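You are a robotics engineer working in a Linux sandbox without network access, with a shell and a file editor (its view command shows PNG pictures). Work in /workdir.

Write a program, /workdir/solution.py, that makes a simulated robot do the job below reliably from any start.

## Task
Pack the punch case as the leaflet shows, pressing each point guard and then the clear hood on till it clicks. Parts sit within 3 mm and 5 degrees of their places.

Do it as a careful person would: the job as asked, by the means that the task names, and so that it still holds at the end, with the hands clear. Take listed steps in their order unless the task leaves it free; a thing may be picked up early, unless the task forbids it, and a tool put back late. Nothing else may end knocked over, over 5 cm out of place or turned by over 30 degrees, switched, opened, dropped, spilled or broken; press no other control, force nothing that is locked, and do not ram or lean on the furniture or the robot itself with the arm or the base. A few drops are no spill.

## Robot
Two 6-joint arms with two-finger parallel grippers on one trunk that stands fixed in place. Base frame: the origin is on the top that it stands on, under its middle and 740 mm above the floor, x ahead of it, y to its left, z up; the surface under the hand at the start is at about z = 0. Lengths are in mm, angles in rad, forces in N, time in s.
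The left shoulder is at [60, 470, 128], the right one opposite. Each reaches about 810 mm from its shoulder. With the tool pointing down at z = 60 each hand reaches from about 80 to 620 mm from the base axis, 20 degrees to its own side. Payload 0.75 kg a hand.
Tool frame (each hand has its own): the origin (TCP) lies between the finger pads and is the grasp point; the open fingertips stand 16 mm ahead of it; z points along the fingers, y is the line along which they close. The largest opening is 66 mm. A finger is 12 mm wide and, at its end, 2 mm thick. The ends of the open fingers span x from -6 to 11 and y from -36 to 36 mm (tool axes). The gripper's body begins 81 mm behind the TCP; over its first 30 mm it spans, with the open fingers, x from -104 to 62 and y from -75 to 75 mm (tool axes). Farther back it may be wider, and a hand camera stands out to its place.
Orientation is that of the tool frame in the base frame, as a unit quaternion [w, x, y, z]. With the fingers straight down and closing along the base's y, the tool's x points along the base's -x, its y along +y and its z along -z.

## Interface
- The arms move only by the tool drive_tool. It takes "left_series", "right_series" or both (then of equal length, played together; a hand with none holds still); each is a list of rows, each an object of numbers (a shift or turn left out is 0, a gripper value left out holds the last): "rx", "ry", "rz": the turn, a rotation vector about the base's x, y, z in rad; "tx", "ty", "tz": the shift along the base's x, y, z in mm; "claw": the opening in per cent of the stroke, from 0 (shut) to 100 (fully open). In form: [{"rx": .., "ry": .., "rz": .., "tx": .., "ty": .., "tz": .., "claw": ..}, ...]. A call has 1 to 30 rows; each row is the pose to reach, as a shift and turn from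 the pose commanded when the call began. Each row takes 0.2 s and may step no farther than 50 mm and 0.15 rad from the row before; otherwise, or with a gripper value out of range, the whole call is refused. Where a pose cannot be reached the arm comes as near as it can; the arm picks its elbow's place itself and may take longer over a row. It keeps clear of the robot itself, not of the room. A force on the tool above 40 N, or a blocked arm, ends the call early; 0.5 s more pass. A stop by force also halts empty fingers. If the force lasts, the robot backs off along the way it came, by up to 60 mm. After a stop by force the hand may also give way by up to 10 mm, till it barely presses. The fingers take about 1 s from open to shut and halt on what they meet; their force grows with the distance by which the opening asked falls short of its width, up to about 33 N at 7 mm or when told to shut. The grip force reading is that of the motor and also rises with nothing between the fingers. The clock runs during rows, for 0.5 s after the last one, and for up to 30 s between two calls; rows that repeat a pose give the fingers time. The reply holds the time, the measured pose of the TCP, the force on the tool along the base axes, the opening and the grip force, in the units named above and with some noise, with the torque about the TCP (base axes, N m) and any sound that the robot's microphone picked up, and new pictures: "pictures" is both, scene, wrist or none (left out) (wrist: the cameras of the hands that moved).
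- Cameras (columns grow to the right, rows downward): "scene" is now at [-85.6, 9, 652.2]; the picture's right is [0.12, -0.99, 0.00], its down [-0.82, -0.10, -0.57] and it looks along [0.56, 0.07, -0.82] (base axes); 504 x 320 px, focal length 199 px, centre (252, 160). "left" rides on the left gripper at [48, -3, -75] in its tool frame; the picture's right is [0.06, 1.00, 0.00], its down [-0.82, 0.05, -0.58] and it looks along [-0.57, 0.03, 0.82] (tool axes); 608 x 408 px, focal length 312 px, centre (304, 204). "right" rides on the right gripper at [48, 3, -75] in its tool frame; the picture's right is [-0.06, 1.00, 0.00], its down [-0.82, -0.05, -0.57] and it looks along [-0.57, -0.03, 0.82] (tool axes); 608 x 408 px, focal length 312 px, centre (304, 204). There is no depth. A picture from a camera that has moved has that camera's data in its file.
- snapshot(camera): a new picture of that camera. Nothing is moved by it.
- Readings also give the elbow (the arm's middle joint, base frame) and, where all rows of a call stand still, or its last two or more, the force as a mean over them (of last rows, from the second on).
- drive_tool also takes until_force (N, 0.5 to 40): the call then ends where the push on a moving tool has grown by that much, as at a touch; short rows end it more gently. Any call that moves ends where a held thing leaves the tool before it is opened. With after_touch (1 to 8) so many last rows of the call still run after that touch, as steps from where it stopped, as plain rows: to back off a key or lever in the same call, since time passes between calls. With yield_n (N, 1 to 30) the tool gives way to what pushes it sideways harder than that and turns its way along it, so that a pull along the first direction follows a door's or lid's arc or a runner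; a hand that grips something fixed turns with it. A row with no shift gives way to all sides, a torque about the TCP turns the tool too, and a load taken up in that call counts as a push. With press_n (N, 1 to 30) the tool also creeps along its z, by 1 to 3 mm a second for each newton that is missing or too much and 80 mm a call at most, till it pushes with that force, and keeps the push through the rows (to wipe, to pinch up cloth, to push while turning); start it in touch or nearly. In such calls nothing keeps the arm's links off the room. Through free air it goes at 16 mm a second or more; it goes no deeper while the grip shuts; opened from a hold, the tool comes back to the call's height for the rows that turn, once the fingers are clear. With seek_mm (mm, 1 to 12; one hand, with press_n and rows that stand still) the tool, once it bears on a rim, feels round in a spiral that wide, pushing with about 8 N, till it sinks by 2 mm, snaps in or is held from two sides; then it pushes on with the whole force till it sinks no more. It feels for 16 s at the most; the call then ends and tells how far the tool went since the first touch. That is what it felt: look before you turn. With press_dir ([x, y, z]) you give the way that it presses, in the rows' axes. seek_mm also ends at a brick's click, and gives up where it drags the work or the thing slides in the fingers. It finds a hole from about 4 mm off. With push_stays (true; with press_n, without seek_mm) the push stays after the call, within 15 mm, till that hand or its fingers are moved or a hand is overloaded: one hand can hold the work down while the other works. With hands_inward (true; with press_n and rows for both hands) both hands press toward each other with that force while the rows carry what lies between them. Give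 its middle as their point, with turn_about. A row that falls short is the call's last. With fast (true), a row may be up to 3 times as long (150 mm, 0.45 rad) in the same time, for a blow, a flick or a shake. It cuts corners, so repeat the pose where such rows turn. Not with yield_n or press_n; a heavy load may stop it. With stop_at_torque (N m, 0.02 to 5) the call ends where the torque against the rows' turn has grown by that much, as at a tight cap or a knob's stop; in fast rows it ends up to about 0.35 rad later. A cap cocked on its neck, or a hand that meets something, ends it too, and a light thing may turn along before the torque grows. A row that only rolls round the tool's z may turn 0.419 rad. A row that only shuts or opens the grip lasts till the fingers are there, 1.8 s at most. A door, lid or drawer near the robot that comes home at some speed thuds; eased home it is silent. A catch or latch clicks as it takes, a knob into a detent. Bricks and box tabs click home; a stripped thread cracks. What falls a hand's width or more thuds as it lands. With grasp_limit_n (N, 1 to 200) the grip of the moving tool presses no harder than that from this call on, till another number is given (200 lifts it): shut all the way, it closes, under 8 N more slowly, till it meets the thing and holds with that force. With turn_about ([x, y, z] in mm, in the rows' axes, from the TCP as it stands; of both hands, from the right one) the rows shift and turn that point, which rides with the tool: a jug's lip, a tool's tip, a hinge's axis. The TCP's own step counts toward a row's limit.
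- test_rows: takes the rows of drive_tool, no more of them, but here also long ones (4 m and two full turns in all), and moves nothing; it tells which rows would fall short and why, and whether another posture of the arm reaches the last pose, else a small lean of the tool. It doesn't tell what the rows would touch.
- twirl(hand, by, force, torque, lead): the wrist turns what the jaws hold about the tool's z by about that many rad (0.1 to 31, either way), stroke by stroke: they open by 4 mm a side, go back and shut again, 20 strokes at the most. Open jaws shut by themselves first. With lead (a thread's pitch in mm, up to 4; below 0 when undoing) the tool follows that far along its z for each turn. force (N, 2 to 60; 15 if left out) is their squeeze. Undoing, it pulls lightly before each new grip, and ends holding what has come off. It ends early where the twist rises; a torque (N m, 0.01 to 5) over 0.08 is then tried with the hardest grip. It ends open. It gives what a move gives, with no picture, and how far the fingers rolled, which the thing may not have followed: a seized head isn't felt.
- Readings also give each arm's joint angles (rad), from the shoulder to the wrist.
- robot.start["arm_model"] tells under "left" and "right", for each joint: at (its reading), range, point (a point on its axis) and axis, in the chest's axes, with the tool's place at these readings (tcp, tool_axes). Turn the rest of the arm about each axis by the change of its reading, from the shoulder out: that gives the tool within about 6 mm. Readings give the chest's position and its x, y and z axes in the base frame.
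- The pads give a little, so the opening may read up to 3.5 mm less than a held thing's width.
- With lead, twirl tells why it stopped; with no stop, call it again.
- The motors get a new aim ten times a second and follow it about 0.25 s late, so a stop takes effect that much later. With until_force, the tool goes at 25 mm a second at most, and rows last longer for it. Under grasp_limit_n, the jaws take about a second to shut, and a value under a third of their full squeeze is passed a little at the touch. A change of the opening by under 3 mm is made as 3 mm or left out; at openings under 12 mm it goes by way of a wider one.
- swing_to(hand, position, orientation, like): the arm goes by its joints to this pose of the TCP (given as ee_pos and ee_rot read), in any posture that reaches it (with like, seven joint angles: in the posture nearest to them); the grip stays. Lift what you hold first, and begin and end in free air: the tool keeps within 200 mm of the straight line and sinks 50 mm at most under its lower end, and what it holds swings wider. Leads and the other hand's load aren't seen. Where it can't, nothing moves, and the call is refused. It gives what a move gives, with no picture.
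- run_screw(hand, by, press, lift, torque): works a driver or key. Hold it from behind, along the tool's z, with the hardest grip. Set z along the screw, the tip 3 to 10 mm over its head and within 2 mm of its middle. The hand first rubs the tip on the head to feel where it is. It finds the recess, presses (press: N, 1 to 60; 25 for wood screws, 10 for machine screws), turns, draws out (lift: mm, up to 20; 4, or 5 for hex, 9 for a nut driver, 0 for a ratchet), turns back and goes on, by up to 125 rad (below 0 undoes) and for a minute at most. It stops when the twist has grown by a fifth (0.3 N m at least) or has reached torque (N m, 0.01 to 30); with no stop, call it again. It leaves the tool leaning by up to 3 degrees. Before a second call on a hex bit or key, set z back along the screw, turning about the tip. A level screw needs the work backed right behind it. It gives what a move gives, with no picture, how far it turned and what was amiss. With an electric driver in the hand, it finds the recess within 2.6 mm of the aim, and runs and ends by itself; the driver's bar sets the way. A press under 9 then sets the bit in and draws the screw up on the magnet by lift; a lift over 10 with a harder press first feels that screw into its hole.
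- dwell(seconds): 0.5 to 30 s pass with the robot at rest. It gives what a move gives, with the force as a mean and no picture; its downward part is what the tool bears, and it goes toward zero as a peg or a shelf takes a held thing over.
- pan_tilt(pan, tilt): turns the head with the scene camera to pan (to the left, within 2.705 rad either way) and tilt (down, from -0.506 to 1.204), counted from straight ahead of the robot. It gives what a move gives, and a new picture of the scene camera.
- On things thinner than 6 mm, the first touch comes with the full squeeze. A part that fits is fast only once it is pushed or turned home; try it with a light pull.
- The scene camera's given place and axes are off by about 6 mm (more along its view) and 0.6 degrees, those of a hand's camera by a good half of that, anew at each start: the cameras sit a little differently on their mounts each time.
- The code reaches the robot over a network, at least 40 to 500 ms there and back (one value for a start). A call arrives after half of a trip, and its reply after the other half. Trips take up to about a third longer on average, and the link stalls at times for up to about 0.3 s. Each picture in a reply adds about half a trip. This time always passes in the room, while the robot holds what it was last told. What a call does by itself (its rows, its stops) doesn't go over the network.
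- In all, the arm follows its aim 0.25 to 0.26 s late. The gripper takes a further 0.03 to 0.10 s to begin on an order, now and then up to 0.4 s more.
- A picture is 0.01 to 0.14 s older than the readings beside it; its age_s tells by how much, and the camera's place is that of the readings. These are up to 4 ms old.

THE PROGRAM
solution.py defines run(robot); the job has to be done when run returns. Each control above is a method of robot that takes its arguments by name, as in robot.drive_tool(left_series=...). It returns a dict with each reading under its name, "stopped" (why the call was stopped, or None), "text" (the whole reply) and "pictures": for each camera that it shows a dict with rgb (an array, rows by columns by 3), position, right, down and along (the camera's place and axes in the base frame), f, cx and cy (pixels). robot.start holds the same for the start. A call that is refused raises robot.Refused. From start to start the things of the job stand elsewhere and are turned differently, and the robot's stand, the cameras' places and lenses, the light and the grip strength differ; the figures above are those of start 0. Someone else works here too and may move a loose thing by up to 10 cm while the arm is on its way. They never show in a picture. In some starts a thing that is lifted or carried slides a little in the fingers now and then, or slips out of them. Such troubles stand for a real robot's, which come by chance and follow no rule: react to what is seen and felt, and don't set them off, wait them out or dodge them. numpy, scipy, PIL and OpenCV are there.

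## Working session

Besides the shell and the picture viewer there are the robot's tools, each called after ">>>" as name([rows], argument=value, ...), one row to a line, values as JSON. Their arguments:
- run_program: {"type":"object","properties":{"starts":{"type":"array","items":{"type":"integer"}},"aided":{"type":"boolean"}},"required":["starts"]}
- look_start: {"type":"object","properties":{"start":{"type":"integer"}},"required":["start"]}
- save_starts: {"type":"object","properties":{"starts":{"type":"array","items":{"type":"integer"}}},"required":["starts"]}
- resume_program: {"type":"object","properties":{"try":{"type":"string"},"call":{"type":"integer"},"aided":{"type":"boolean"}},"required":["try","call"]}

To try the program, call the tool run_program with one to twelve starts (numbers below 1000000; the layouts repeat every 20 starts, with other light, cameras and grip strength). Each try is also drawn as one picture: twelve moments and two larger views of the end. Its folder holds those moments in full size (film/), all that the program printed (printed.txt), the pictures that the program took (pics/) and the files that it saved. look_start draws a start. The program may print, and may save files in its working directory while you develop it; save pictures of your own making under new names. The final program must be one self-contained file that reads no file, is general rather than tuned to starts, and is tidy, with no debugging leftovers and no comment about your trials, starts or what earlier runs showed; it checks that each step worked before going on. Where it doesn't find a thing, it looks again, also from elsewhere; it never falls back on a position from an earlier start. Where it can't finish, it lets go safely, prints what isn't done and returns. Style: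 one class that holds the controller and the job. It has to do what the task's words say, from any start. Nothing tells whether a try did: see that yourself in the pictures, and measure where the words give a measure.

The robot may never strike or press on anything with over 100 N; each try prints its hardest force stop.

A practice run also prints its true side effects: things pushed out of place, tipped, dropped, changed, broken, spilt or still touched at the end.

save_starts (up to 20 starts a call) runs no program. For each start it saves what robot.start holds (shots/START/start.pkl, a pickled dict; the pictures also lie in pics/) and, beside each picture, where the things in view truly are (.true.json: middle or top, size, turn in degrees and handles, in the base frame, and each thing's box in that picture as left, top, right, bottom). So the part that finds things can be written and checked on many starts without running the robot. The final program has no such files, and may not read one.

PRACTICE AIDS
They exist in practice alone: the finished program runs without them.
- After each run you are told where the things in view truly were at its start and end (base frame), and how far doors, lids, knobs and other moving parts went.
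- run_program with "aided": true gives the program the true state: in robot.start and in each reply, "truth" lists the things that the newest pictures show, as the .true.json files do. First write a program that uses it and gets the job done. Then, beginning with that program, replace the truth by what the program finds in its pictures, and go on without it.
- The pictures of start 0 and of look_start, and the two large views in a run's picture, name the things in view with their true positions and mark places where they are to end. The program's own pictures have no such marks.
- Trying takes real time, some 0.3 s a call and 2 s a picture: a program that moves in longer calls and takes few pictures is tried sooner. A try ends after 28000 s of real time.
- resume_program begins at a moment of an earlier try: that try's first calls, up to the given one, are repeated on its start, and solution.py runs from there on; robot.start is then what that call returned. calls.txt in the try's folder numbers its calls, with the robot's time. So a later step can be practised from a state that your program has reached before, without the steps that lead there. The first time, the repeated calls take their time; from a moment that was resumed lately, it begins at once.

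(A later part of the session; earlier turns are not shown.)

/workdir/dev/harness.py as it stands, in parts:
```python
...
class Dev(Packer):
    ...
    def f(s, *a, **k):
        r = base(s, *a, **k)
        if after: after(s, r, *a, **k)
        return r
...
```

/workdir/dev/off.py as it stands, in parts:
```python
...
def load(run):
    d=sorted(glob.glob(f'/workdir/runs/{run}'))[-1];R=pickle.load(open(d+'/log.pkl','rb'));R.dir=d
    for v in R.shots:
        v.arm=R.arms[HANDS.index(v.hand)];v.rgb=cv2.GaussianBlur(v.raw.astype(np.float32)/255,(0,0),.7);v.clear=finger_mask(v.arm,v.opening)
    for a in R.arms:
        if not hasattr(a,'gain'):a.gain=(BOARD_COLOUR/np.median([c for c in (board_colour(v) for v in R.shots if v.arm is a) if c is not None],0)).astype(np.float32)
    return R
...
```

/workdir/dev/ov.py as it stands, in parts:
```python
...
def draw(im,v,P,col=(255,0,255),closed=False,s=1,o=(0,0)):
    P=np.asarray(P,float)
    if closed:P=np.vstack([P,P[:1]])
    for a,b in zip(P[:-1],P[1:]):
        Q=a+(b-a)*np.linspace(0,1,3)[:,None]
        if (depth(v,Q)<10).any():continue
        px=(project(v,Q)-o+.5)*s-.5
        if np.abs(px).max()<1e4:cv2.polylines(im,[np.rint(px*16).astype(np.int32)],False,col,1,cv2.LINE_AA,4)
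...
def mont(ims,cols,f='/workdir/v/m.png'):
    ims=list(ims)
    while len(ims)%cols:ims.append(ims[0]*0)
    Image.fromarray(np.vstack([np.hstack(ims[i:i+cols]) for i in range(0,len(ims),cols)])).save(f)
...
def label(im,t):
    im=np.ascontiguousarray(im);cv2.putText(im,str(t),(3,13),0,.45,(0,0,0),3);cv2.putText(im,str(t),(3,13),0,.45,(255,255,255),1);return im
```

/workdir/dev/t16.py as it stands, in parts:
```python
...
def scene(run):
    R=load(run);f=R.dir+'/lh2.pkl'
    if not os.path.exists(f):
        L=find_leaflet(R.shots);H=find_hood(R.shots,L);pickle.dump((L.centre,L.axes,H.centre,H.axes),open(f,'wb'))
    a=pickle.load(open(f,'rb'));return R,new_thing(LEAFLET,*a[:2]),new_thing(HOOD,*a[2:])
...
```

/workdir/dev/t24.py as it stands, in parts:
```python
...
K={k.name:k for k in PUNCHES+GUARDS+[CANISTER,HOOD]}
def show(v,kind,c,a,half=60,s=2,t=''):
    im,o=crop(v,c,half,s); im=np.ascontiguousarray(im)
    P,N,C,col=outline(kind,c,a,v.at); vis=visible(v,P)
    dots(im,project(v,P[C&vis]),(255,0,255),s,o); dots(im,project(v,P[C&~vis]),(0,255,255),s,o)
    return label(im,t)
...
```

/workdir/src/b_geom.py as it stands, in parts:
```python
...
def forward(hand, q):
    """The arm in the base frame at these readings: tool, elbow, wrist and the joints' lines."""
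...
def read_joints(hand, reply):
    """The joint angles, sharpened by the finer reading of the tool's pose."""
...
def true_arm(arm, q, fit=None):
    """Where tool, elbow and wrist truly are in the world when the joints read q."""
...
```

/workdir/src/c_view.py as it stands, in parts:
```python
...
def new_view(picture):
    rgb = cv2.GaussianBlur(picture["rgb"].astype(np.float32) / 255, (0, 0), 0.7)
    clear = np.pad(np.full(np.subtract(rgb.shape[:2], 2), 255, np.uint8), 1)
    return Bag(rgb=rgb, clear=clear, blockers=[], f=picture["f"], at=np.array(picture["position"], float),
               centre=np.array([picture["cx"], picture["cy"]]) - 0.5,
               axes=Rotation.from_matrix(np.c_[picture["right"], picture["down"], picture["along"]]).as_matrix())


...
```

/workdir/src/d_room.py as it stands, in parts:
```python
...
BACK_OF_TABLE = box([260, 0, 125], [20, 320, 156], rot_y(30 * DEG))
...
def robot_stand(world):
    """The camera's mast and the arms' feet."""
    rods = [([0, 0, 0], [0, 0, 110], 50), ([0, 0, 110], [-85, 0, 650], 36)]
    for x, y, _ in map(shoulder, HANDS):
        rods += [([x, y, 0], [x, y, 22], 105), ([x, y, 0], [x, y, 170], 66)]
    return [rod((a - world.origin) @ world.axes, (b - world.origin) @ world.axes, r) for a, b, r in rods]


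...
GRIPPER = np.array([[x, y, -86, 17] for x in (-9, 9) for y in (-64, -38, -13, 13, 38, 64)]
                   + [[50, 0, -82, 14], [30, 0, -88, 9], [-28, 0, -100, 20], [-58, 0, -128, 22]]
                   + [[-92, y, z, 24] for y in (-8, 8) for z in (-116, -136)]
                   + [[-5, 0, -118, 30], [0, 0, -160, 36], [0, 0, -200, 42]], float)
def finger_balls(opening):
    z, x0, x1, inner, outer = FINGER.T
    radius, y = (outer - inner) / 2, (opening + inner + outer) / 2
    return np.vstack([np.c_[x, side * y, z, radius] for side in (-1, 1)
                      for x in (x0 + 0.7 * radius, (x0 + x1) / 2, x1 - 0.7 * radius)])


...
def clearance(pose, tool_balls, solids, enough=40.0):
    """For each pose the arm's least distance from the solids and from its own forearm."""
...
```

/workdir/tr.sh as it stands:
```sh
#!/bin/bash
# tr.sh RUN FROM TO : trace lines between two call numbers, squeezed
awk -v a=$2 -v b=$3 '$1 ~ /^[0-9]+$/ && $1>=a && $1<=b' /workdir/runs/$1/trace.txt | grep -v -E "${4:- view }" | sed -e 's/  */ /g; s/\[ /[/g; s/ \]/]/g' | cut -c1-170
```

```bash
cd /workdir && ./tr.sh 015_start1 45 110; echo; ./tr.sh 015_start11 160 230
```

```text
45 TEXT hardest press of base, trunk or arm so far: 37 N
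46 TEXT hardest press of base, trunk or arm so far: 37 N
46 hold n2 [3.04 2.82 2.67] d [0.1 0.2 -0.3] turn [0.3 -0.4 0.] sup 0.72/65 open 12.7
47 TEXT hardest press of base, trunk or arm so far: 37 N
47 settle 0.72 [0.09 0.04 0.87]
48 TEXT hardest press of base, trunk or arm so far: 37 N
48 lower 10.1 foot [-0.56 88.1 35.35] tilt 1.3 F [1.0, -2.2, -1.3]
49 TEXT hardest press of base, trunk or arm so far: 37 N
49 tip [-0.27 86.93 51.77] [1.1, -2.7, -2.6] lag [0. -5. 2. -1. -3. -1.]
50 TEXT hardest press of base, trunk or arm so far: 37 N
50 tip [-0.29 86.72 48.74] [0.3, -4.9, 1.1] lag [0. 1. 1. -2. -3. -1.]
50 sunk [-0.22 -0.12 5.71] tilt 0.1 [0.3, -4.9, 1.1]
51 TEXT hardest press of base, trunk or arm so far: 37 N
52 TEXT hardest press of base, trunk or arm so far: 37 N
52 grip 25.0 -> 24.7 0.0
53 TEXT hardest press of base, trunk or arm so far: 37 N
54 TEXT hardest press of base, trunk or arm so far: 37 N
54 IN 0 True [0.11 -0.06 -0.5] tilt 0.1 sup 0.78/30
55 TEXT hardest press of base, trunk or arm so far: 37 N
55 IN 0 True [0.11 -0.04 -0.5] tilt 0.1 sup 0.84/60
55 === slot 1
56 TEXT hardest press of base, trunk or arm so far: 37 N
56 inspected small punch [26.12 204.99 46.81] [-0. -0. 1.] 0.83
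56 MOVE small punch left w31 lean 0 wd 14 direct
57 TEXT hardest press of base, trunk or arm so far: 37 N
58 TEXT hardest press of base, trunk or arm so far: 37 N
59 TEXT hardest press of base, trunk or arm so far: 37 N
59 settle 0.80 [0.18 -1.18 0.57]
60 TEXT hardest press of base, trunk or arm so far: 37 N
61 TEXT hardest press of base, trunk or arm so far: 37 N
61 settle 0.86 [0.3 0.62 0.6]
62 TEXT hardest press of base, trunk or arm so far: 37 N
62 grip 0 -> 12.7 33.3
63 TEXT hardest press of base, trunk or arm so far: 37 N
63 grip 0 -> 12.7 32.9
64 TEXT hardest press of base, trunk or arm so far: 37 N
64 hold n1 [0.32 0.29 1.36] d [0.8 -0.1 16.1] turn [0.4 4.9 0.] sup 0.70/28 open 12.7
65 TEXT hardest press of base, trunk or arm so far: 37 N
66 TEXT hardest press of base, trunk or arm so far: 37 N
66 hold n1 [1.55 1.38 1.26] d [-0.2 0.2 -0.1] turn [0. -0.5 -0.] sup 0.58/28 open 12.7
67 TEXT hardest press of base, trunk or arm so far: 37 N
68 TEXT hardest press of base, trunk or arm so far: 37 N
69 TEXT hardest press of base, trunk or arm so far: 37 N
69 hold n2 [2.33 2.37 2.25] d [2.1 0.1 -1.9] turn [-0.2 1.9 0.] sup 0.65/77 open 12.7
70 TEXT hardest press of base, trunk or arm so far: 37 N
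71 TEXT hardest press of base, trunk or arm so far: 37 N
72 TEXT hardest press of base, trunk or arm so far: 37 N
73 TEXT hardest press of base, trunk or arm so far: 37 N
74 TEXT hardest press of base, trunk or arm so far: 37 N
75 TEXT hardest press of base, trunk or arm so far: 37 N
76 TEXT hardest press of base, trunk or arm so far: 37 N
77 TEXT hardest press of base, trunk or arm so far: 37 N
77 settle 0.59 [0.19 -0.09 0.16]
78 TEXT hardest press of base, trunk or arm so far: 37 N
78 lower 10.8 foot [0.31 58.21 40.02] tilt 0.5 F [0.0, -1.2, 3.5]
79 TEXT hardest press of base, trunk or arm so far: 37 N
79 lower -9.0 foot [0.79 56.75 48.58] tilt 0.7 F [3.3, -11.9, 1.1]
80 TEXT hardest press of base, trunk or arm so far: 37 N
81 TEXT hardest press of base, trunk or arm so far: 37 N
81 hold n2 [2.5 2.32 2.44] d [0. 0.1 -0.2] turn [-0.1 -0.6 0.] sup 0.54/77 open 12.7
82 TEXT hardest press of base, trunk or arm so far: 37 N
83 TEXT hardest press of base, trunk or arm so far: 37 N
84 TEXT hardest press of base, trunk or arm so far: 37 N
84 settle 0.72 [-0.18 0.18 -0.29]
85 TEXT hardest press of base, trunk or arm so far: 37 N
85 lower 11.2 foot [-0.06 57.43 40.34] tilt 0.4 F [-1.9, 3.1, 2.6]
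86 TEXT hardest press of base, trunk or arm so far: 37 N
86 lower -9.0 foot [0.81 55.03 47.03] tilt 1.6 F [1.2, -6.6, 0.0]
87 TEXT hardest press of base, trunk or arm so far: 37 N
88 TEXT hardest press of base, trunk or arm so far: 37 N
88 hold n2 [2.67 2.58 2.35] d [-0.2 0. -0.3] turn [-0.1 0.1 0.] sup 0.59/77 open 12.7
89 TEXT hardest press of base, trunk or arm so far: 37 N
89 settle 0.83 [-0.03 0.21 1.]
90 TEXT hardest press of base, trunk or arm so far: 37 N
90 lower 9.9 foot [-0.28 57.84 40.31] tilt 0.5 F [-3.6, 8.5, 0.6]
91 TEXT hardest press of base, trunk or arm so far: 37 N
91 lower -9.0 foot [0.26 56.72 46.68] tilt 1.3 F [2.2, -6.4, -0.5]
92 TEXT hardest press of base, trunk or arm so far: 37 N
93 TEXT hardest press of base, trunk or arm so far: 37 N
93 hold n2 [2.75 2.57 2.57] d [-0.2 0.2 0.2] turn [0. 0.3 -0.] sup 0.64/77 open 12.7
94 TEXT hardest press of base, trunk or arm so far: 37 N
95 TEXT hardest press of base, trunk or arm so far: 37 N
96 TEXT hardest press of base, trunk or arm so far: 37 N
97 TEXT hardest press of base, trunk or arm so far: 37 N
98 TEXT hardest press of base, trunk or arm so far: 37 N
98 settle 1.10 [-0.34 -0.18 -0.11]
99 TEXT hardest press of base, trunk or arm so far: 37 N
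99 lower 11.1 foot [-0.06 57.83 40.25] tilt 0.3 F [-2.8, 8.3, -0.6]
100 TEXT hardest press of base, trunk or arm so far: 37 N
100 lower -9.0 foot [0.03 56.48 46.8] tilt 1.2 F [1.1, -6.2, 0.5]
101 TEXT hardest press of base, trunk or arm so far: 37 N
102 TEXT hardest press of base, trunk or arm so far: 37 N
102 hold n2 [2.67 2.51 2.5] d [-0.1 -0. -0.1] turn [-0. -0.2 0.] sup 0.62/77 open 12.7
103 TEXT hardest press of base, trunk or arm so far: 37 N
104 TEXT hardest press of base, trunk or arm so far: 37 N
104 settle 0.81 [0.06 0.03 -0.03]
105 TEXT hardest press of base, trunk or arm so far: 37 N
105 lower 11.0 foot [-0.24 57.72 40.49] tilt 0.3 F [-3.0, 6.2, 2.5]
106 TEXT hardest press of base, trunk or arm so far: 37 N
106 lower -9.0 foot [-0.54 56.47 46.26] tilt 1.1 F [1.8, -6.5, 0.5]
106 Traceback (most recent call last):
106 real 240 cpu 52

160 IN 3 True [-0.07 0.35 -0.61] tilt 0.2 sup 0.81/60
160 === slot 4
162 inspected large punch [-22.32 340.32 9.71] [-0. 1. 0.] 0.80
162 MOVE large punch left w19 lean 33 wd 20 direct
164 settle 0.45 [0.56 -0.38 0.2]
170 settle 0.91 [-0.42 -0.53 0.64]
171 grip 0 -> 19.1 31.2
172 grip 0 -> 19.1 31.2
173 hold n1 [1.14 0.94 2.02] d [-1. 0.1 2.7] turn [0.1 -1.5 0.] sup 0.63/25 open 19.1
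175 hold n1 [2.03 1.86 1.71] d [0.2 0.1 0.] turn [-0. 0.1 -0.] sup 0.71/25 open 19.1
178 hold n2 [3.25 3.14 3.15] d [-0.1 -0.1 -0.3] turn [-0. -0.7 -0.] sup 0.55/73 open 19.1
186 settle 1.00 [0.32 0.1 1.2]
187 lower 9.9 foot [0.72 -28.66 38.51] tilt 0.9 F [-5.6, 7.3, -3.3]
188 lower -9.0 foot [1.8 -30.43 45.02] tilt 0.4 F [1.8, -2.2, -5.6]
190 hold n2 [3.33 3.58 3.29] d [0.9 -0. -2.9] turn [0.1 0.5 0.] sup 0.80/55 open 19.1
193 settle 0.53 [-0. 0.19 -0.21]
194 lower 11.3 foot [0.03 -28.87 38.97] tilt 0.5 F [3.4, -2.0, 3.0]
195 lower -9.0 foot [0.5 -29.33 44.33] tilt 0.3 F [8.4, -8.8, -3.3]
197 hold n2 [3.94 3.72 3.57] d [-0.4 -0.1 -0.9] turn [-0.1 -1.1 -0.] sup 0.79/73 open 19.1
203 settle 0.95 [-0.02 0.13 -0.28]
204 lower 11.4 foot [0.03 -29.33 40.83] tilt 0.7 F [0.2, 0.5, 3.8]
205 lower -9.0 foot [0.3 -29.08 42.6] tilt 0.6 F [-0.2, -1.9, -4.0]
207 hold n2 [3.72 3.52 3.37] d [-0.5 0. -0.2] turn [-0. -1.3 -0.] sup 0.71/68 open 18.8
211 settle 0.77 [0.07 -0.01 -0.92]
212 lower 12.0 foot [-0.86 -29.53 40.72] tilt 0.4 F [-1.5, 1.2, -0.5]
213 lower -9.0 foot [-0.16 -30.6 49.27] tilt 0.5 F [7.9, -8.7, -2.5]
215 hold n2 [3.48 3.36 3.21] d [-0.1 -0.1 0.2] turn [0. 0.3 0.] sup 0.56/68 open 18.8
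219 settle 1.02 [-0.06 0.35 0.21]
220 lower 10.9 foot [-0.33 -29.74 40.21] tilt 0.1 F [-2.1, 4.2, 0.0]
221 lower -9.0 foot [-0.75 -30.65 44.71] tilt 0.5 F [5.9, -6.3, -2.9]
221 Traceback (most recent call last):
221 real 408 cpu 79
```

```bash
cd /workdir && grep -n -m3 -B12 'hardest' runs/015_start1/trace.txt | cut -c1-170; grep -c hardest runs/015_start*/trace.txt; cat dev/t24.py dev/off.py dev/ov.py; head -40 runs/015_start1/calls.txt | cut -c1-150
```

```text
1-6 view 0 left True (255, 262) off 0.01 deg [ 0.01 -0.04  0.03]
2-7 view 1 left True (233, 260) off 0.06 deg [-0.3  -0.08  0.44]
3-9 view 2 left True (257, 271) off 0.10 deg [-0.37  0.22  0.13]
4-10 view 3 left True (239, 276) off 0.42 deg [-0.09 -1.72  2.27]
5-11 view 4 left True (289, 311) off 0.01 deg [-0.01 -0.01  0.02]
6-13 view 5 left True (75, 83) off 0.01 deg [ 0.04 -0.02 -0.  ]
7-14 TEXT the left forearm leant on something, up to 37 N
8:14 TEXT hardest press of base, trunk or arm so far: 37 N
9-14 view 6 left False (155, 344) off 0.00 deg [0. 0. 0.]
10-15 TEXT the left forearm leant on something, up to 37 N
11:15 TEXT hardest press of base, trunk or arm so far: 37 N
12:16 TEXT hardest press of base, trunk or arm so far: 37 N
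runs/015_start0/trace.txt:0
runs/015_start1/trace.txt:93
runs/015_start11/trace.txt:0
runs/015_start15/trace.txt:0
runs/015_start9/trace.txt:0
from ov import *
K={k.name:k for k in PUNCHES+GUARDS+[CANISTER,HOOD]}
def show(v,kind,c,a,half=60,s=2,t=''):
    im,o=crop(v,c,half,s); im=np.ascontiguousarray(im)
    P,N,C,col=outline(kind,c,a,v.at); vis=visible(v,P)
    dots(im,project(v,P[C&vis]),(255,0,255),s,o); dots(im,project(v,P[C&~vis]),(0,255,255),s,o)
    return label(im,t)
if __name__=='__main__':
  ims=[]
  for a in sys.argv[1:]:
    run,sel=a.split(':'); R=load(run); M=[m for m in R.marks if m[0]=='hold']
    for i in eval('['+sel+']'):
        _,ks,name,c,ax=M[i]
        for k in ks: ims.append(show(R.shots[k],K[name],c,ax,t=(run[9:],i,R.shots[k].n)))
  mont(ims,5)
import sys,glob,pickle,time
import numpy as np
from PIL import Image
np.set_printoptions(precision=2,suppress=True,linewidth=170)
for f in sorted(glob.glob('/workdir/src/[a-l]_*.py')): exec(compile(open(f).read(),f,'exec'))
exec(compile(''.join(open(f).read() for f in sorted(glob.glob('/workdir/src/[m-y]_*.py'))),'cls','exec'))
def load(run):
    d=sorted(glob.glob(f'/workdir/runs/{run}'))[-1];R=pickle.load(open(d+'/log.pkl','rb'));R.dir=d
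    for v in R.shots:
        v.arm=R.arms[HANDS.index(v.hand)];v.rgb=cv2.GaussianBlur(v.raw.astype(np.float32)/255,(0,0),.7);v.clear=finger_mask(v.arm,v.opening)
    for a in R.arms:
        if not hasattr(a,'gain'):a.gain=(BOARD_COLOUR/np.median([c for c in (board_colour(v) for v in R.shots if v.arm is a) if c is not None],0)).astype(np.float32)
    return R
RUNS=[r.split('/')[-1] for r in sorted(glob.glob('/workdir/runs/01[01]_*'))]
from off import *
def draw(im,v,P,col=(255,0,255),closed=False,s=1,o=(0,0)):
    P=np.asarray(P,float)
    if closed:P=np.vstack([P,P[:1]])
    for a,b in zip(P[:-1],P[1:]):
        Q=a+(b-a)*np.linspace(0,1,3)[:,None]
        if (depth(v,Q)<10).any():continue
        px=(project(v,Q)-o+.5)*s-.5
        if np.abs(px).max()<1e4:cv2.polylines(im,[np.rint(px*16).astype(np.int32)],False,col,1,cv2.LINE_AA,4)
def dots(im,px,col=(255,0,255),s=1,o=(0,0),r=1):
    for p in (np.asarray(px).reshape(-1,2)-o+.5)*s-.5:
        if np.abs(p).max()<1e4:cv2.circle(im,tuple(np.rint(p*16).astype(int).tolist()),int(r*16),col,-1,cv2.LINE_AA,4)
def circ(c,r,n=24):return np.array(c)+r*heading(np.arange(n+1)*2*np.pi/n)
def mont(ims,cols,f='/workdir/v/m.png'):
    ims=list(ims)
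    while len(ims)%cols:ims.append(ims[0]*0)
    Image.fromarray(np.vstack([np.hstack(ims[i:i+cols]) for i in range(0,len(ims),cols)])).save(f)
def crop(v,p,half=40,s=3):
    c=np.rint(project(v,p)).astype(int);o=c-half
    im=np.pad(v.raw,((half*3,half*3),(half*3,half*3),(0,0)))
    o=np.clip(o,-3*half,np.array([608,408])+half)
    im=im[o[1]+3*half:o[1]+5*half,o[0]+3*half:o[0]+5*half]
    return cv2.resize(im,None,fx=s,fy=s,interpolation=cv2.INTER_CUBIC),o
def label(im,t):
    im=np.ascontiguousarray(im);cv2.putText(im,str(t),(3,13),0,.45,(0,0,0),3);cv2.putText(im,str(t),(3,13),0,.45,(255,255,255),1);return im
1 4.3 s drive_tool
2 5.3 s swing_to
3 9.3 s drive_tool
4 10.3 s swing_to
5 11.6 s pan_tilt
6 17.4 s drive_tool
7 22.7 s drive_tool
8 29.3 s drive_tool
9 31.8 s drive_tool
10 37.2 s drive_tool
11 42.4 s drive_tool
12 48.1 s drive_tool
13 53.5 s drive_tool
14 59.5 s drive_tool
15 65.4 s drive_tool
16 69.7 s drive_tool
17 75.3 s drive_tool
18 81.1 s drive_tool
19 86.6 s drive_tool
20 94.8 s drive_tool
21 102.4 s drive_tool
22 104.3 s drive_tool
23 113.2 s drive_tool
24 118.6 s drive_tool
25 126.3 s drive_tool
26 131.7 s drive_tool
27 139.9 s drive_tool
28 142.7 s drive_tool
29 149.8 s drive_tool
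30 154.7 s drive_tool
31 160.4 s drive_tool
32 163.2 s drive_tool
33 167.8 s drive_tool
34 196.7 s drive_tool
35 204.8 s drive_tool
36 209.7 s drive_tool
37 212.0 s drive_tool
38 215.0 s drive_tool
39 216.8 s drive_tool
40 218.4 s drive_tool
```

```bash
cd /workdir/dev && cat > t35.py <<'EOF'
from ov import *
R=load('015_start1')
for n in range(11,16):
    e=R.log[n][2]; print(n,R.log[n][0],e['left_joint angles'],e['left_ee_pos'],e['left_elbow'],e['left_ft_force'], np.round(e.get('_aims',[0])[0],2))
print(R.log[14][2]['text'][-400:])
arm=R.arms[0]
a=read_joints('left',R.log[13][2]); b=R.log[14][2]['_aims'][0]
for t in np.linspace(0,1,11):
    q=a+(b-a)*t; p=true_arm(arm,q); f=forward('left',q)
    print(t.round(1),q.round(2),'wrist',f.wrist.round(),'elbow',f.elbow.round(),'tcp',f.tcp.round(), [clearance(true_arm(arm,q[None]),np.vstack([finger_balls(66),GRIPPER]),[s])[0].round() for s in robot_stand(R.world)+[BACK_OF_TABLE]])
mont([label(v.raw,v.n) for v in R.shots[5:8]],3)
EOF
python3 t35.py
```

```text
11 drive_tool [1.033, 0.457, 0.0, 0.948, 0.611, 1.857, 1.44] [196.8, 25.3, 255.9] [155.1, 310.2, 371.1] [-3.1, 5.1, -3.8] [1.04 0.44 0.94 0.61 1.86 1.44]
12 drive_tool [0.885, -0.01, 0.0, 1.56, 0.204, 1.557, -0.761] [259.0, 163.1, 239.3] [96.0, 426.0, 428.9] [9.6, -13.9, 7.2] 0
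13 drive_tool [0.761, -0.393, 0.0, 2.049, -0.122, 1.319, -2.534] [273.6, 299.7, 207.0] [17.0, 511.0, 428.0] [1.6, -0.2, 1.8] [ 0.76 -0.4   2.04 -0.12  1.32 -2.53]
14 drive_tool [-0.59, -0.059, 0.0, 2.073, 0.319, 1.74, -2.69] [262.4, 531.2, 148.1] [94.1, 492.9, 431.1] [12.3, -32.0, 4.7] [-0.69 -0.04  2.07  0.33  1.74 -2.69]
15 drive_tool [1.607, -0.543, 0.0, 2.335, -0.445, 1.716, -1.841] [140.7, 345.8, 182.2] [64.2, 574.0, 416.0] [0.1, -10.9, 5.2] 0
nt angles: [0.496, -0.833, 0.0, 2.0, 0.002, 1.901, -0.007]
right_elbow: [-100.0, -556.9, 373.9]
left joints allow a turn about the tool's z of: [0.349, -5.76]
the left forearm leant on something, up to 37 N
chest position: [0.2, -0.3, 127.9]
chest axes: [[1.0, 0.0, 0.0001], [0.0, 1.0, 0.0006], [-0.0001, -0.0006, 1.0]]
head pan, tilt: [-0.002, 1.052]
hardest press of base, trunk or arm so far: 37 N
0.0 [ 0.76 -0.39  2.05 -0.12  1.32 -2.53] wrist [233. 305. 403.] elbow [ 17. 511. 428.] tcp [274. 300. 207.] [np.float64(40.0), np.float64(40.0), np.float64(40.0), np.float64(40.0), np.float64(40.0), np.float64(40.0), np.float64(40.0)]
0.1 [ 0.61 -0.36  2.05 -0.08  1.36 -2.55] wrist [263. 327. 393.] elbow [ 20. 499. 430.] tcp [286. 329. 195.] [np.float64(40.0), np.float64(40.0), np.float64(40.0), np.float64(40.0), np.float64(40.0), np.float64(40.0), np.float64(40.0)]
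0.2 [ 0.47 -0.32  2.05 -0.03  1.4  -2.56] wrist [289. 354. 384.] elbow [ 25. 488. 431.] tcp [294. 358. 184.] [np.float64(40.0), np.float64(40.0), np.float64(40.0), np.float64(40.0), np.float64(40.0), np.float64(40.0), np.float64(40.0)]
0.3 [ 0.32 -0.29  2.05  0.01  1.45 -2.58] wrist [312. 385. 374.] elbow [ 33. 479. 433.] tcp [298. 387. 175.] [np.float64(40.0), np.float64(40.0), np.float64(40.0), np.float64(40.0), np.float64(40.0), np.float64(40.0), np.float64(40.0)]
0.4 [ 0.18 -0.25  2.06  0.06  1.49 -2.6 ] wrist [330. 421. 364.] elbow [ 43. 473. 433.] tcp [298. 415. 167.] [np.float64(40.0), np.float64(40.0), np.float64(40.0), np.float64(40.0), np.float64(40.0), np.float64(40.0), np.float64(40.0)]
0.5 [ 0.03 -0.22  2.06  0.1   1.53 -2.61] wrist [342. 460. 354.] elbow [ 53. 470. 434.] tcp [296. 441. 160.] [np.float64(40.0), np.float64(40.0), np.float64(40.0), np.float64(40.0), np.float64(40.0), np.float64(40.0), np.float64(40.0)]
0.6 [-0.11 -0.18  2.06  0.15  1.57 -2.63] wrist [348. 502. 343.] elbow [ 64. 470. 434.] tcp [291. 466. 155.] [np.float64(40.0), np.float64(40.0), np.float64(40.0), np.float64(40.0), np.float64(40.0), np.float64(40.0), np.float64(40.0)]
0.7 [-0.26 -0.15  2.06  0.2   1.62 -2.64] wrist [347. 545. 333.] elbow [ 74. 474. 434.] tcp [285. 489. 151.] [np.float64(40.0), np.float64(40.0), np.float64(40.0), np.float64(40.0), np.float64(40.0), np.float64(40.0), np.float64(40.0)]
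0.8 [-0.4  -0.11  2.07  0.24  1.66 -2.66] wrist [339. 589. 322.] elbow [ 83. 480. 433.] tcp [277. 510. 149.] [np.float64(40.0), np.float64(40.0), np.float64(40.0), np.float64(40.0), np.float64(40.0), np.float64(40.0), np.float64(40.0)]
0.9 [-0.55 -0.08  2.07  0.29  1.7  -2.67] wrist [325. 631. 310.] elbow [ 90. 488. 432.] tcp [268. 531. 147.] [np.float64(40.0), np.float64(40.0), np.float64(40.0), np.float64(40.0), np.float64(40.0), np.float64(40.0), np.float64(40.0)]
1.0 [-0.69 -0.04  2.07  0.33  1.74 -2.69] wrist [303. 671. 299.] elbow [ 95. 499. 430.] tcp [257. 550. 147.] [np.float64(40.0), np.float64(40.0), np.float64(40.0), np.float64(40.0), np.float64(40.0), np.float64(40.0), np.float64(40.0)]
```

View /workdir/runs/015_start1/film.png

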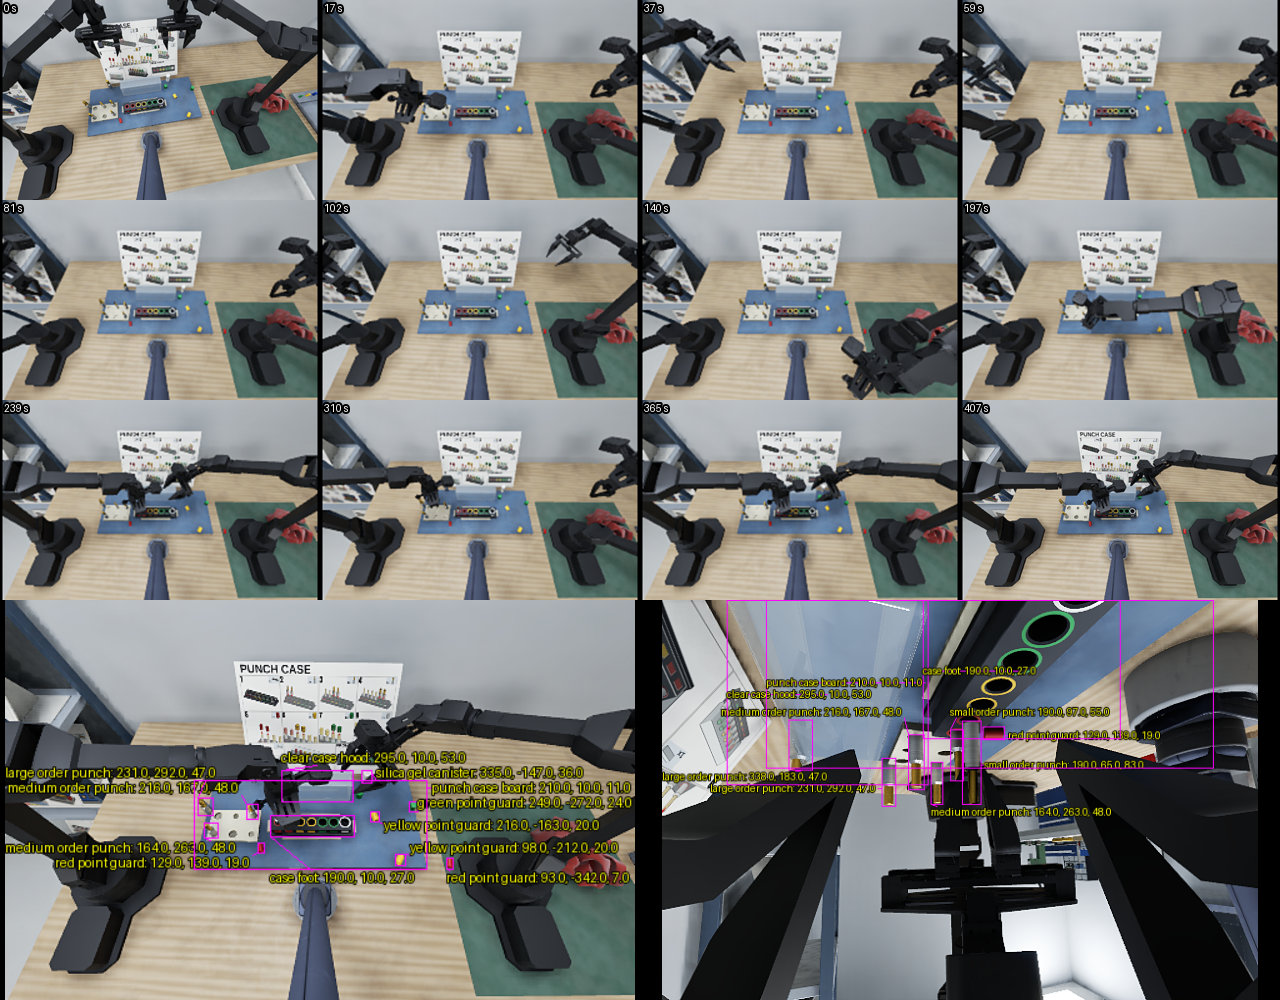

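```bash
cd /workdir/dev && ls ../shots | tr '\n' ' '; ls ../shots/1/pics; cat > t36.py <<'EOF'
from ov import *
ims=[label(np.array(Image.open(glob.glob(f'/workdir/shots/{n}/pics/*scene.png')[0]).convert('RGB')),n) for n in range(20)]
mont(ims,4)
EOF
python3 t36.py
```

```text
0 1 10 11 12 13 14 15 16 17 18 19 2 3 4 5 6 7 8 9 000_left.json
000_left.png
000_left.true.json
000_right.json
000_right.png
000_right.true.json
000_scene.json
000_scene.png
000_scene.true.json
```

View /workdir/v/m.png

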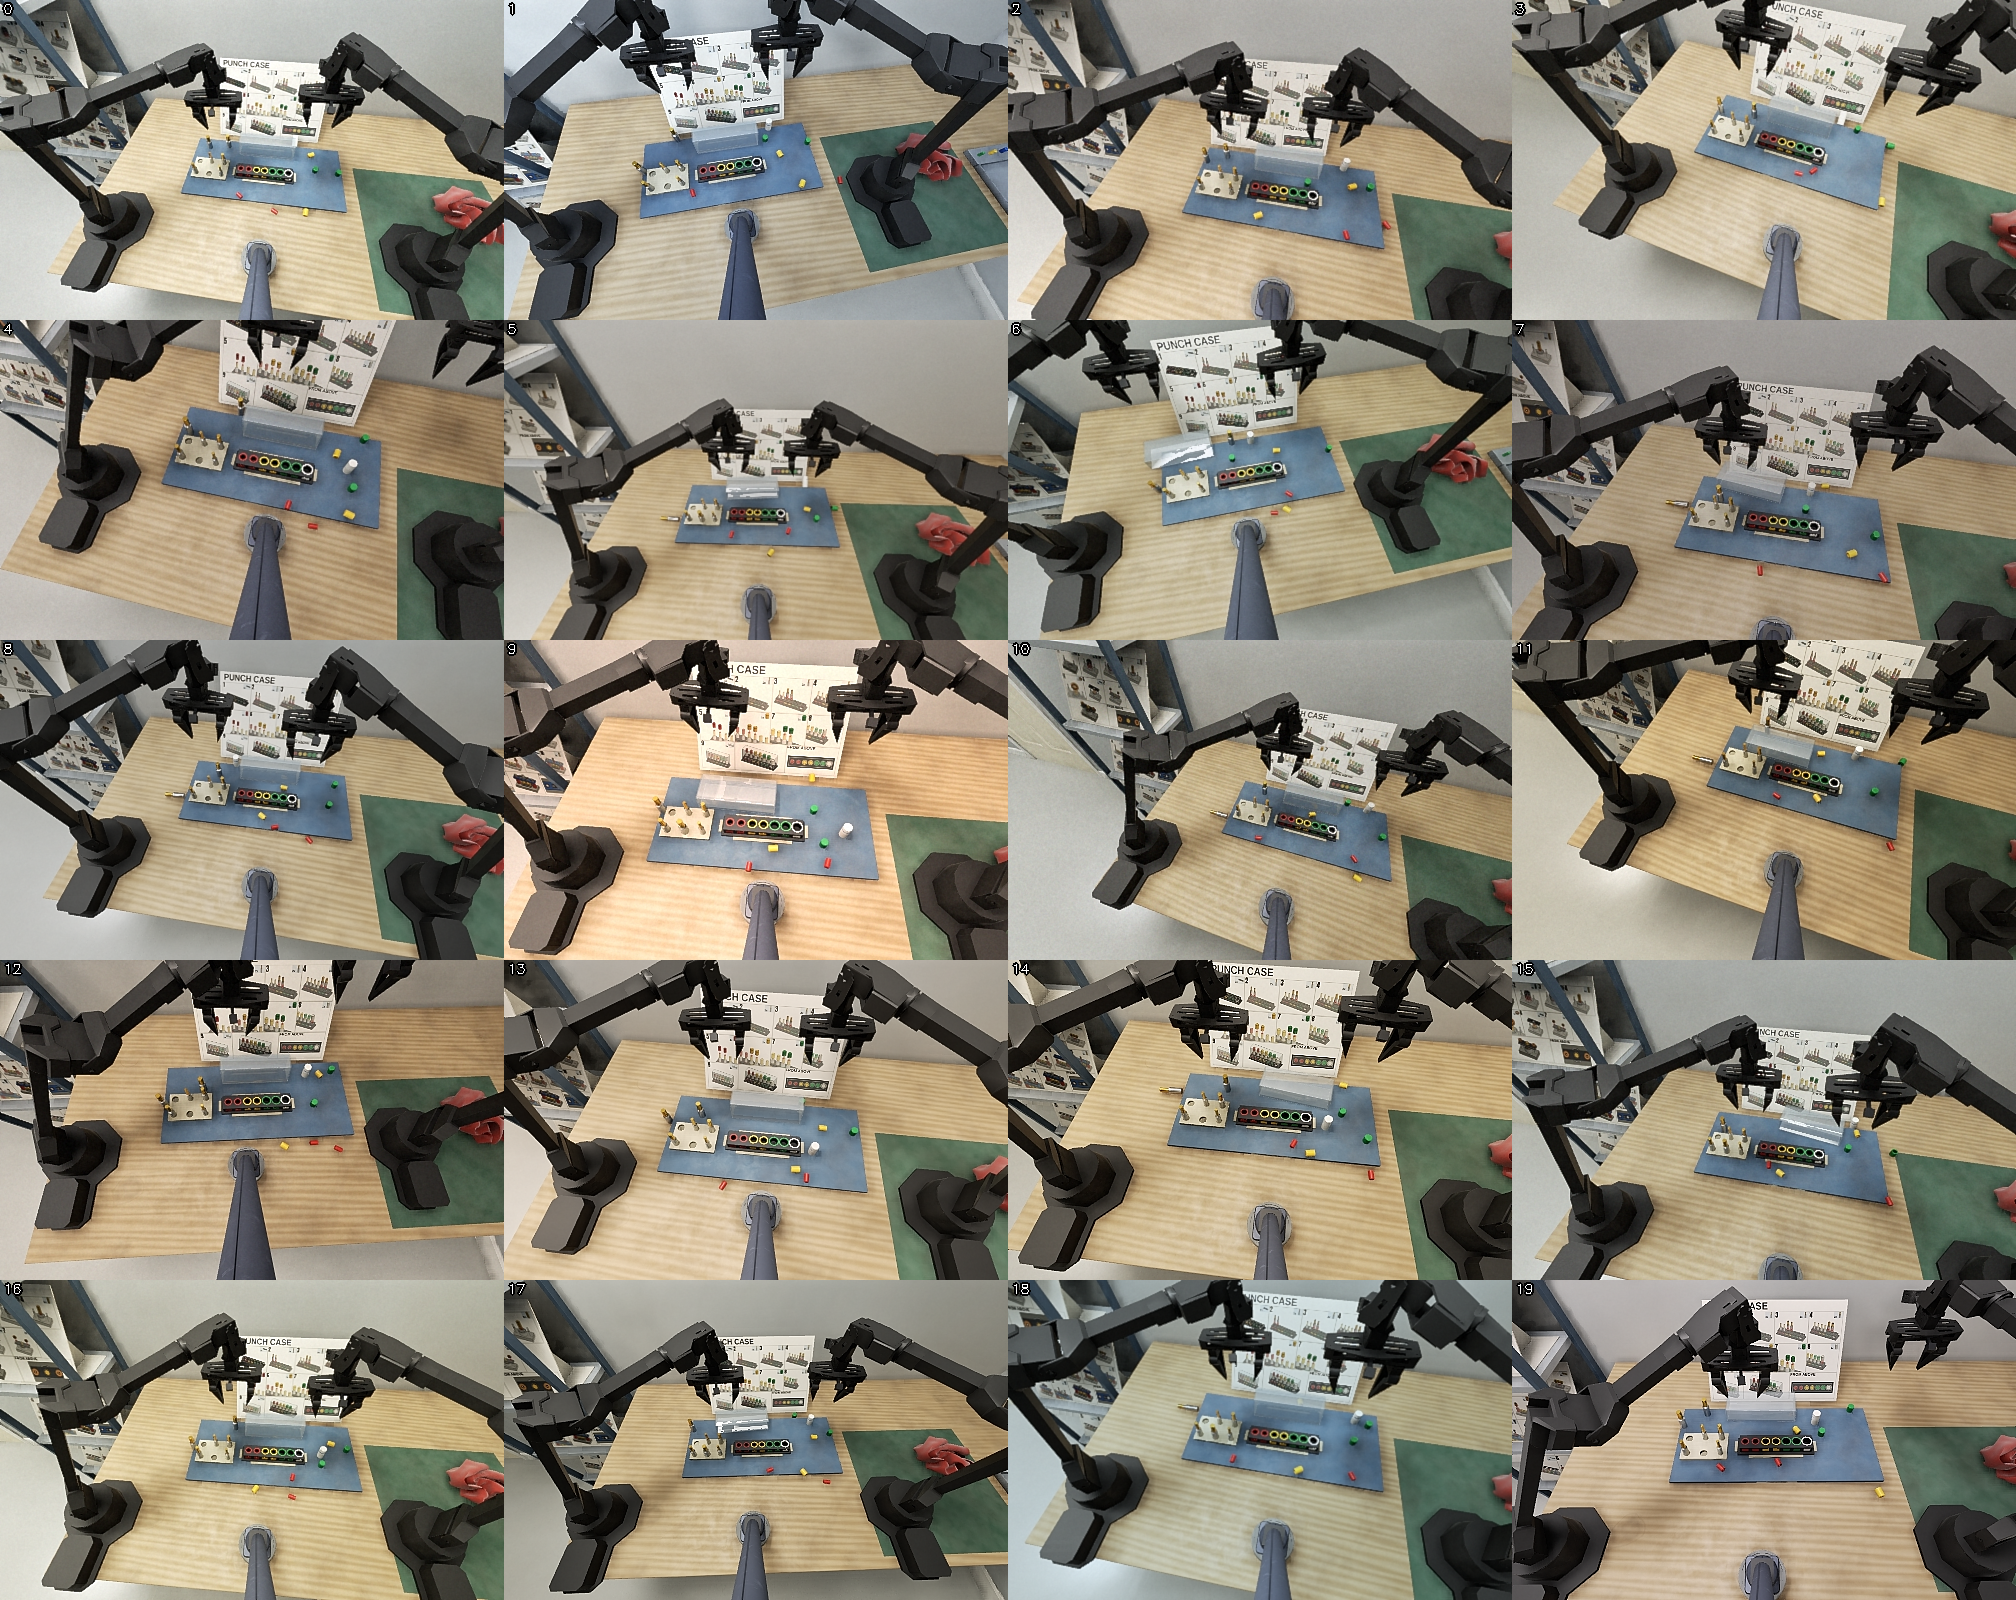

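```bash
cd /workdir/dev && grep 'case foot' ../truth.txt | awk '{print $3,$4}' | sort | uniq -c; cat > t37.py <<'EOF'
from ov import *
import json
ims=[]
for n in (10,17,1,6):
    S=pickle.load(open(f'/workdir/shots/{n}/start.pkl','rb')); v=new_view(S['pictures']['scene'])
    T=json.load(open(f'/workdir/shots/{n}/pics/000_scene.true.json'))
    T=T if isinstance(T,list) else list(T.values())[0]
    f=[t for t in T if 'foot' in str(t)][0]; o=np.array(f['middle'])*[1,1,0]
    im=cv2.resize(S['pictures']['scene']['rgb'],None,fx=2,fy=2,interpolation=cv2.INTER_CUBIC)
    for y in (-700,-600,-500,500,600): draw(im,v,o+[[-400,y,0],[0,y,0],[400,y,0]],(255,0,255),s=2)
    for x in (-300,0,300,400): draw(im,v,o+[[x,-700,0],[x,0,0],[x,660,0]],(0,255,255),s=2)
    for x in (0,100,200,300,400): draw(im,v,o+[[x,660,-740],[x,660,0],[x,660,300]],(255,255,0),s=2)
    ims.append(label(im,n))
mont(ims,2)
EOF
python3 t37.py
```

```text
      2 [190.0, -40.0,
      4 [190.0, 10.0,
      3 [290.0, -40.0,
      8 [290.0, 10.0,
      1 [290.0, 60.0,
      1 [340.0, -40.0,
      1 [340.0, 10.0,Traceback (most recent call last):
  File "/workdir/dev/t37.py", line 8, in <module>
    f=[t for t in T if 'foot' in str(t)][0]; o=np.array(f['middle'])*[1,1,0]
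                  ^
TypeError: 'float' object is not iterable
```

```bash
cd /workdir/dev && head -c 400 ../shots/10/pics/000_scene.true.json; sed -i 's/^    T=T if isinstance.*/    T=[x for x in T.values() if isinstance(x,list) and x and isinstance(x[0],dict)][0]/' t37.py; python3 t37.py
```

```text
{"time_s": 0.0, "things": [{"name": "small order punch", "centre": [264.0, 117.0, 48.0], "size": [14.0, 14.0, 70.0], "yaw": -90.0, "tilt": 0, "foot_top_z": [13.0, 83.0], "box": [253, 171, 257, 183]}, {"name": "small order punch", "centre": [316.0, 165.0, 48.0], "size": [14.0, 14.0, 70.0], "yaw": -90.0, "tilt": 0, "foot_top_z": [13.0, 83.0], "box": [245, 157, 249, 168]}, {"name": "medium order puncTraceback (most recent call last):
  File "/workdir/dev/t37.py", line 8, in <module>
    f=[t for t in T if 'foot' in str(t)][0]; o=np.array(f['middle'])*[1,1,0]
                                                        ~^^^^^^^^^^
KeyError: 'middle'
```

```bash
cd /workdir/dev && sed -i "s/f\['middle'\]/f['centre']/" t37.py; python3 t37.py
```

```text
(no output)
```

View /workdir/v/m.png

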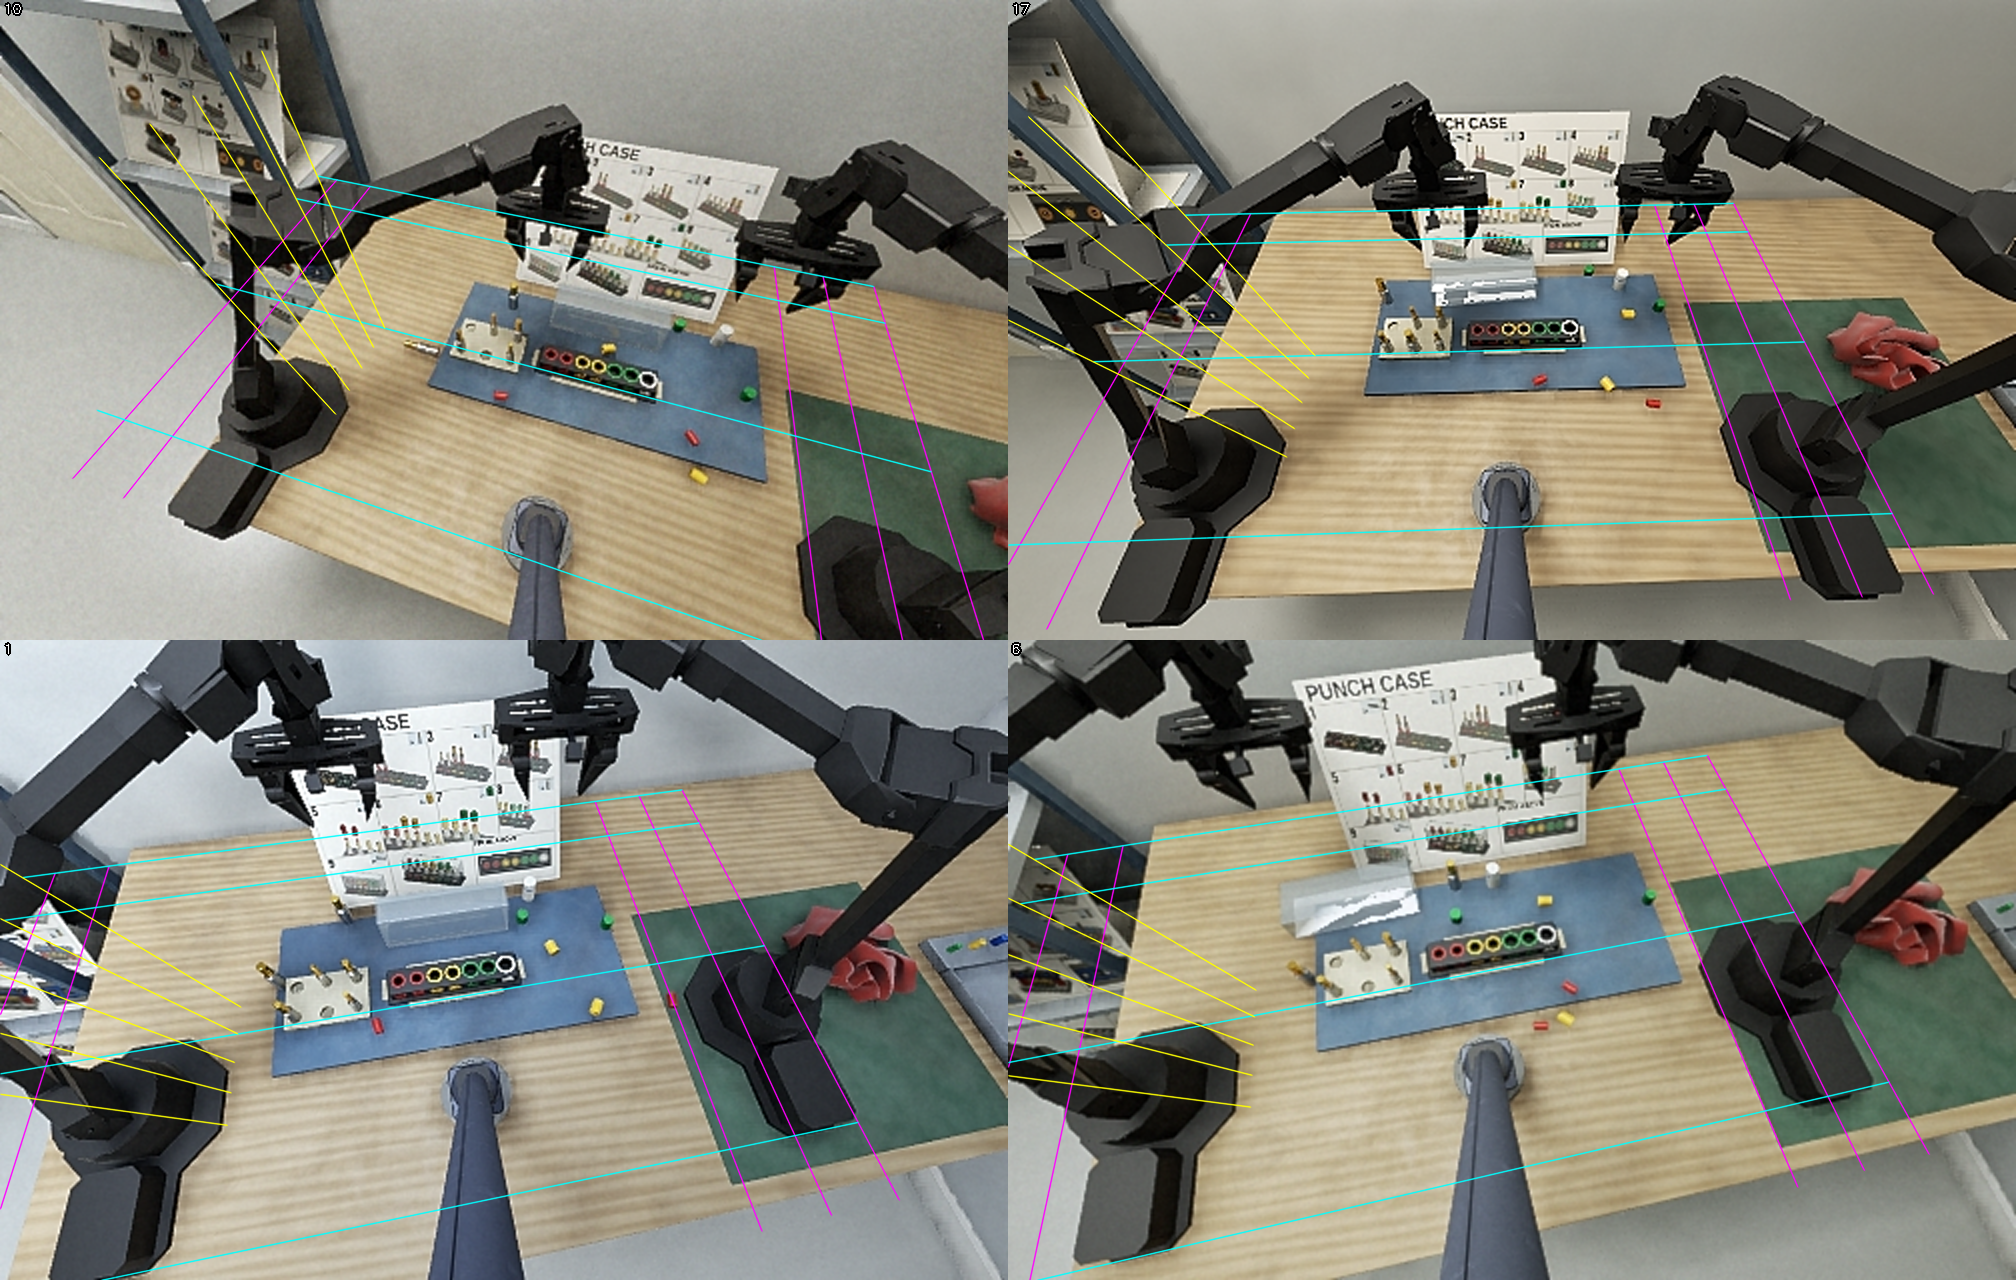

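```bash
cd /workdir/dev && cat > t38.py <<'EOF'
from t24 import *
ims=[]
for run,idx in (('015_start1',[-5,-3,-1]),('015_start11',[-5,-3,-1])):
    R=load(run); M=[m for m in R.marks if m[0]=='hold']
    for i in idx:
        _,ks,name,c,ax=M[i]
        for k in ks:
            v=R.shots[k]; im=show(v,K[name],c,ax,half=65 if v.hand=='right' else 130,s=4 if v.hand=='right' else 2,t=(run[9:],i,v.n,v.at.round()))
            ims.append(im)
mont(ims[0:2]+ims[4:6]+ims[6:8]+ims[10:12],4)
EOF
python3 t38.py
```

```text
(no output)
```

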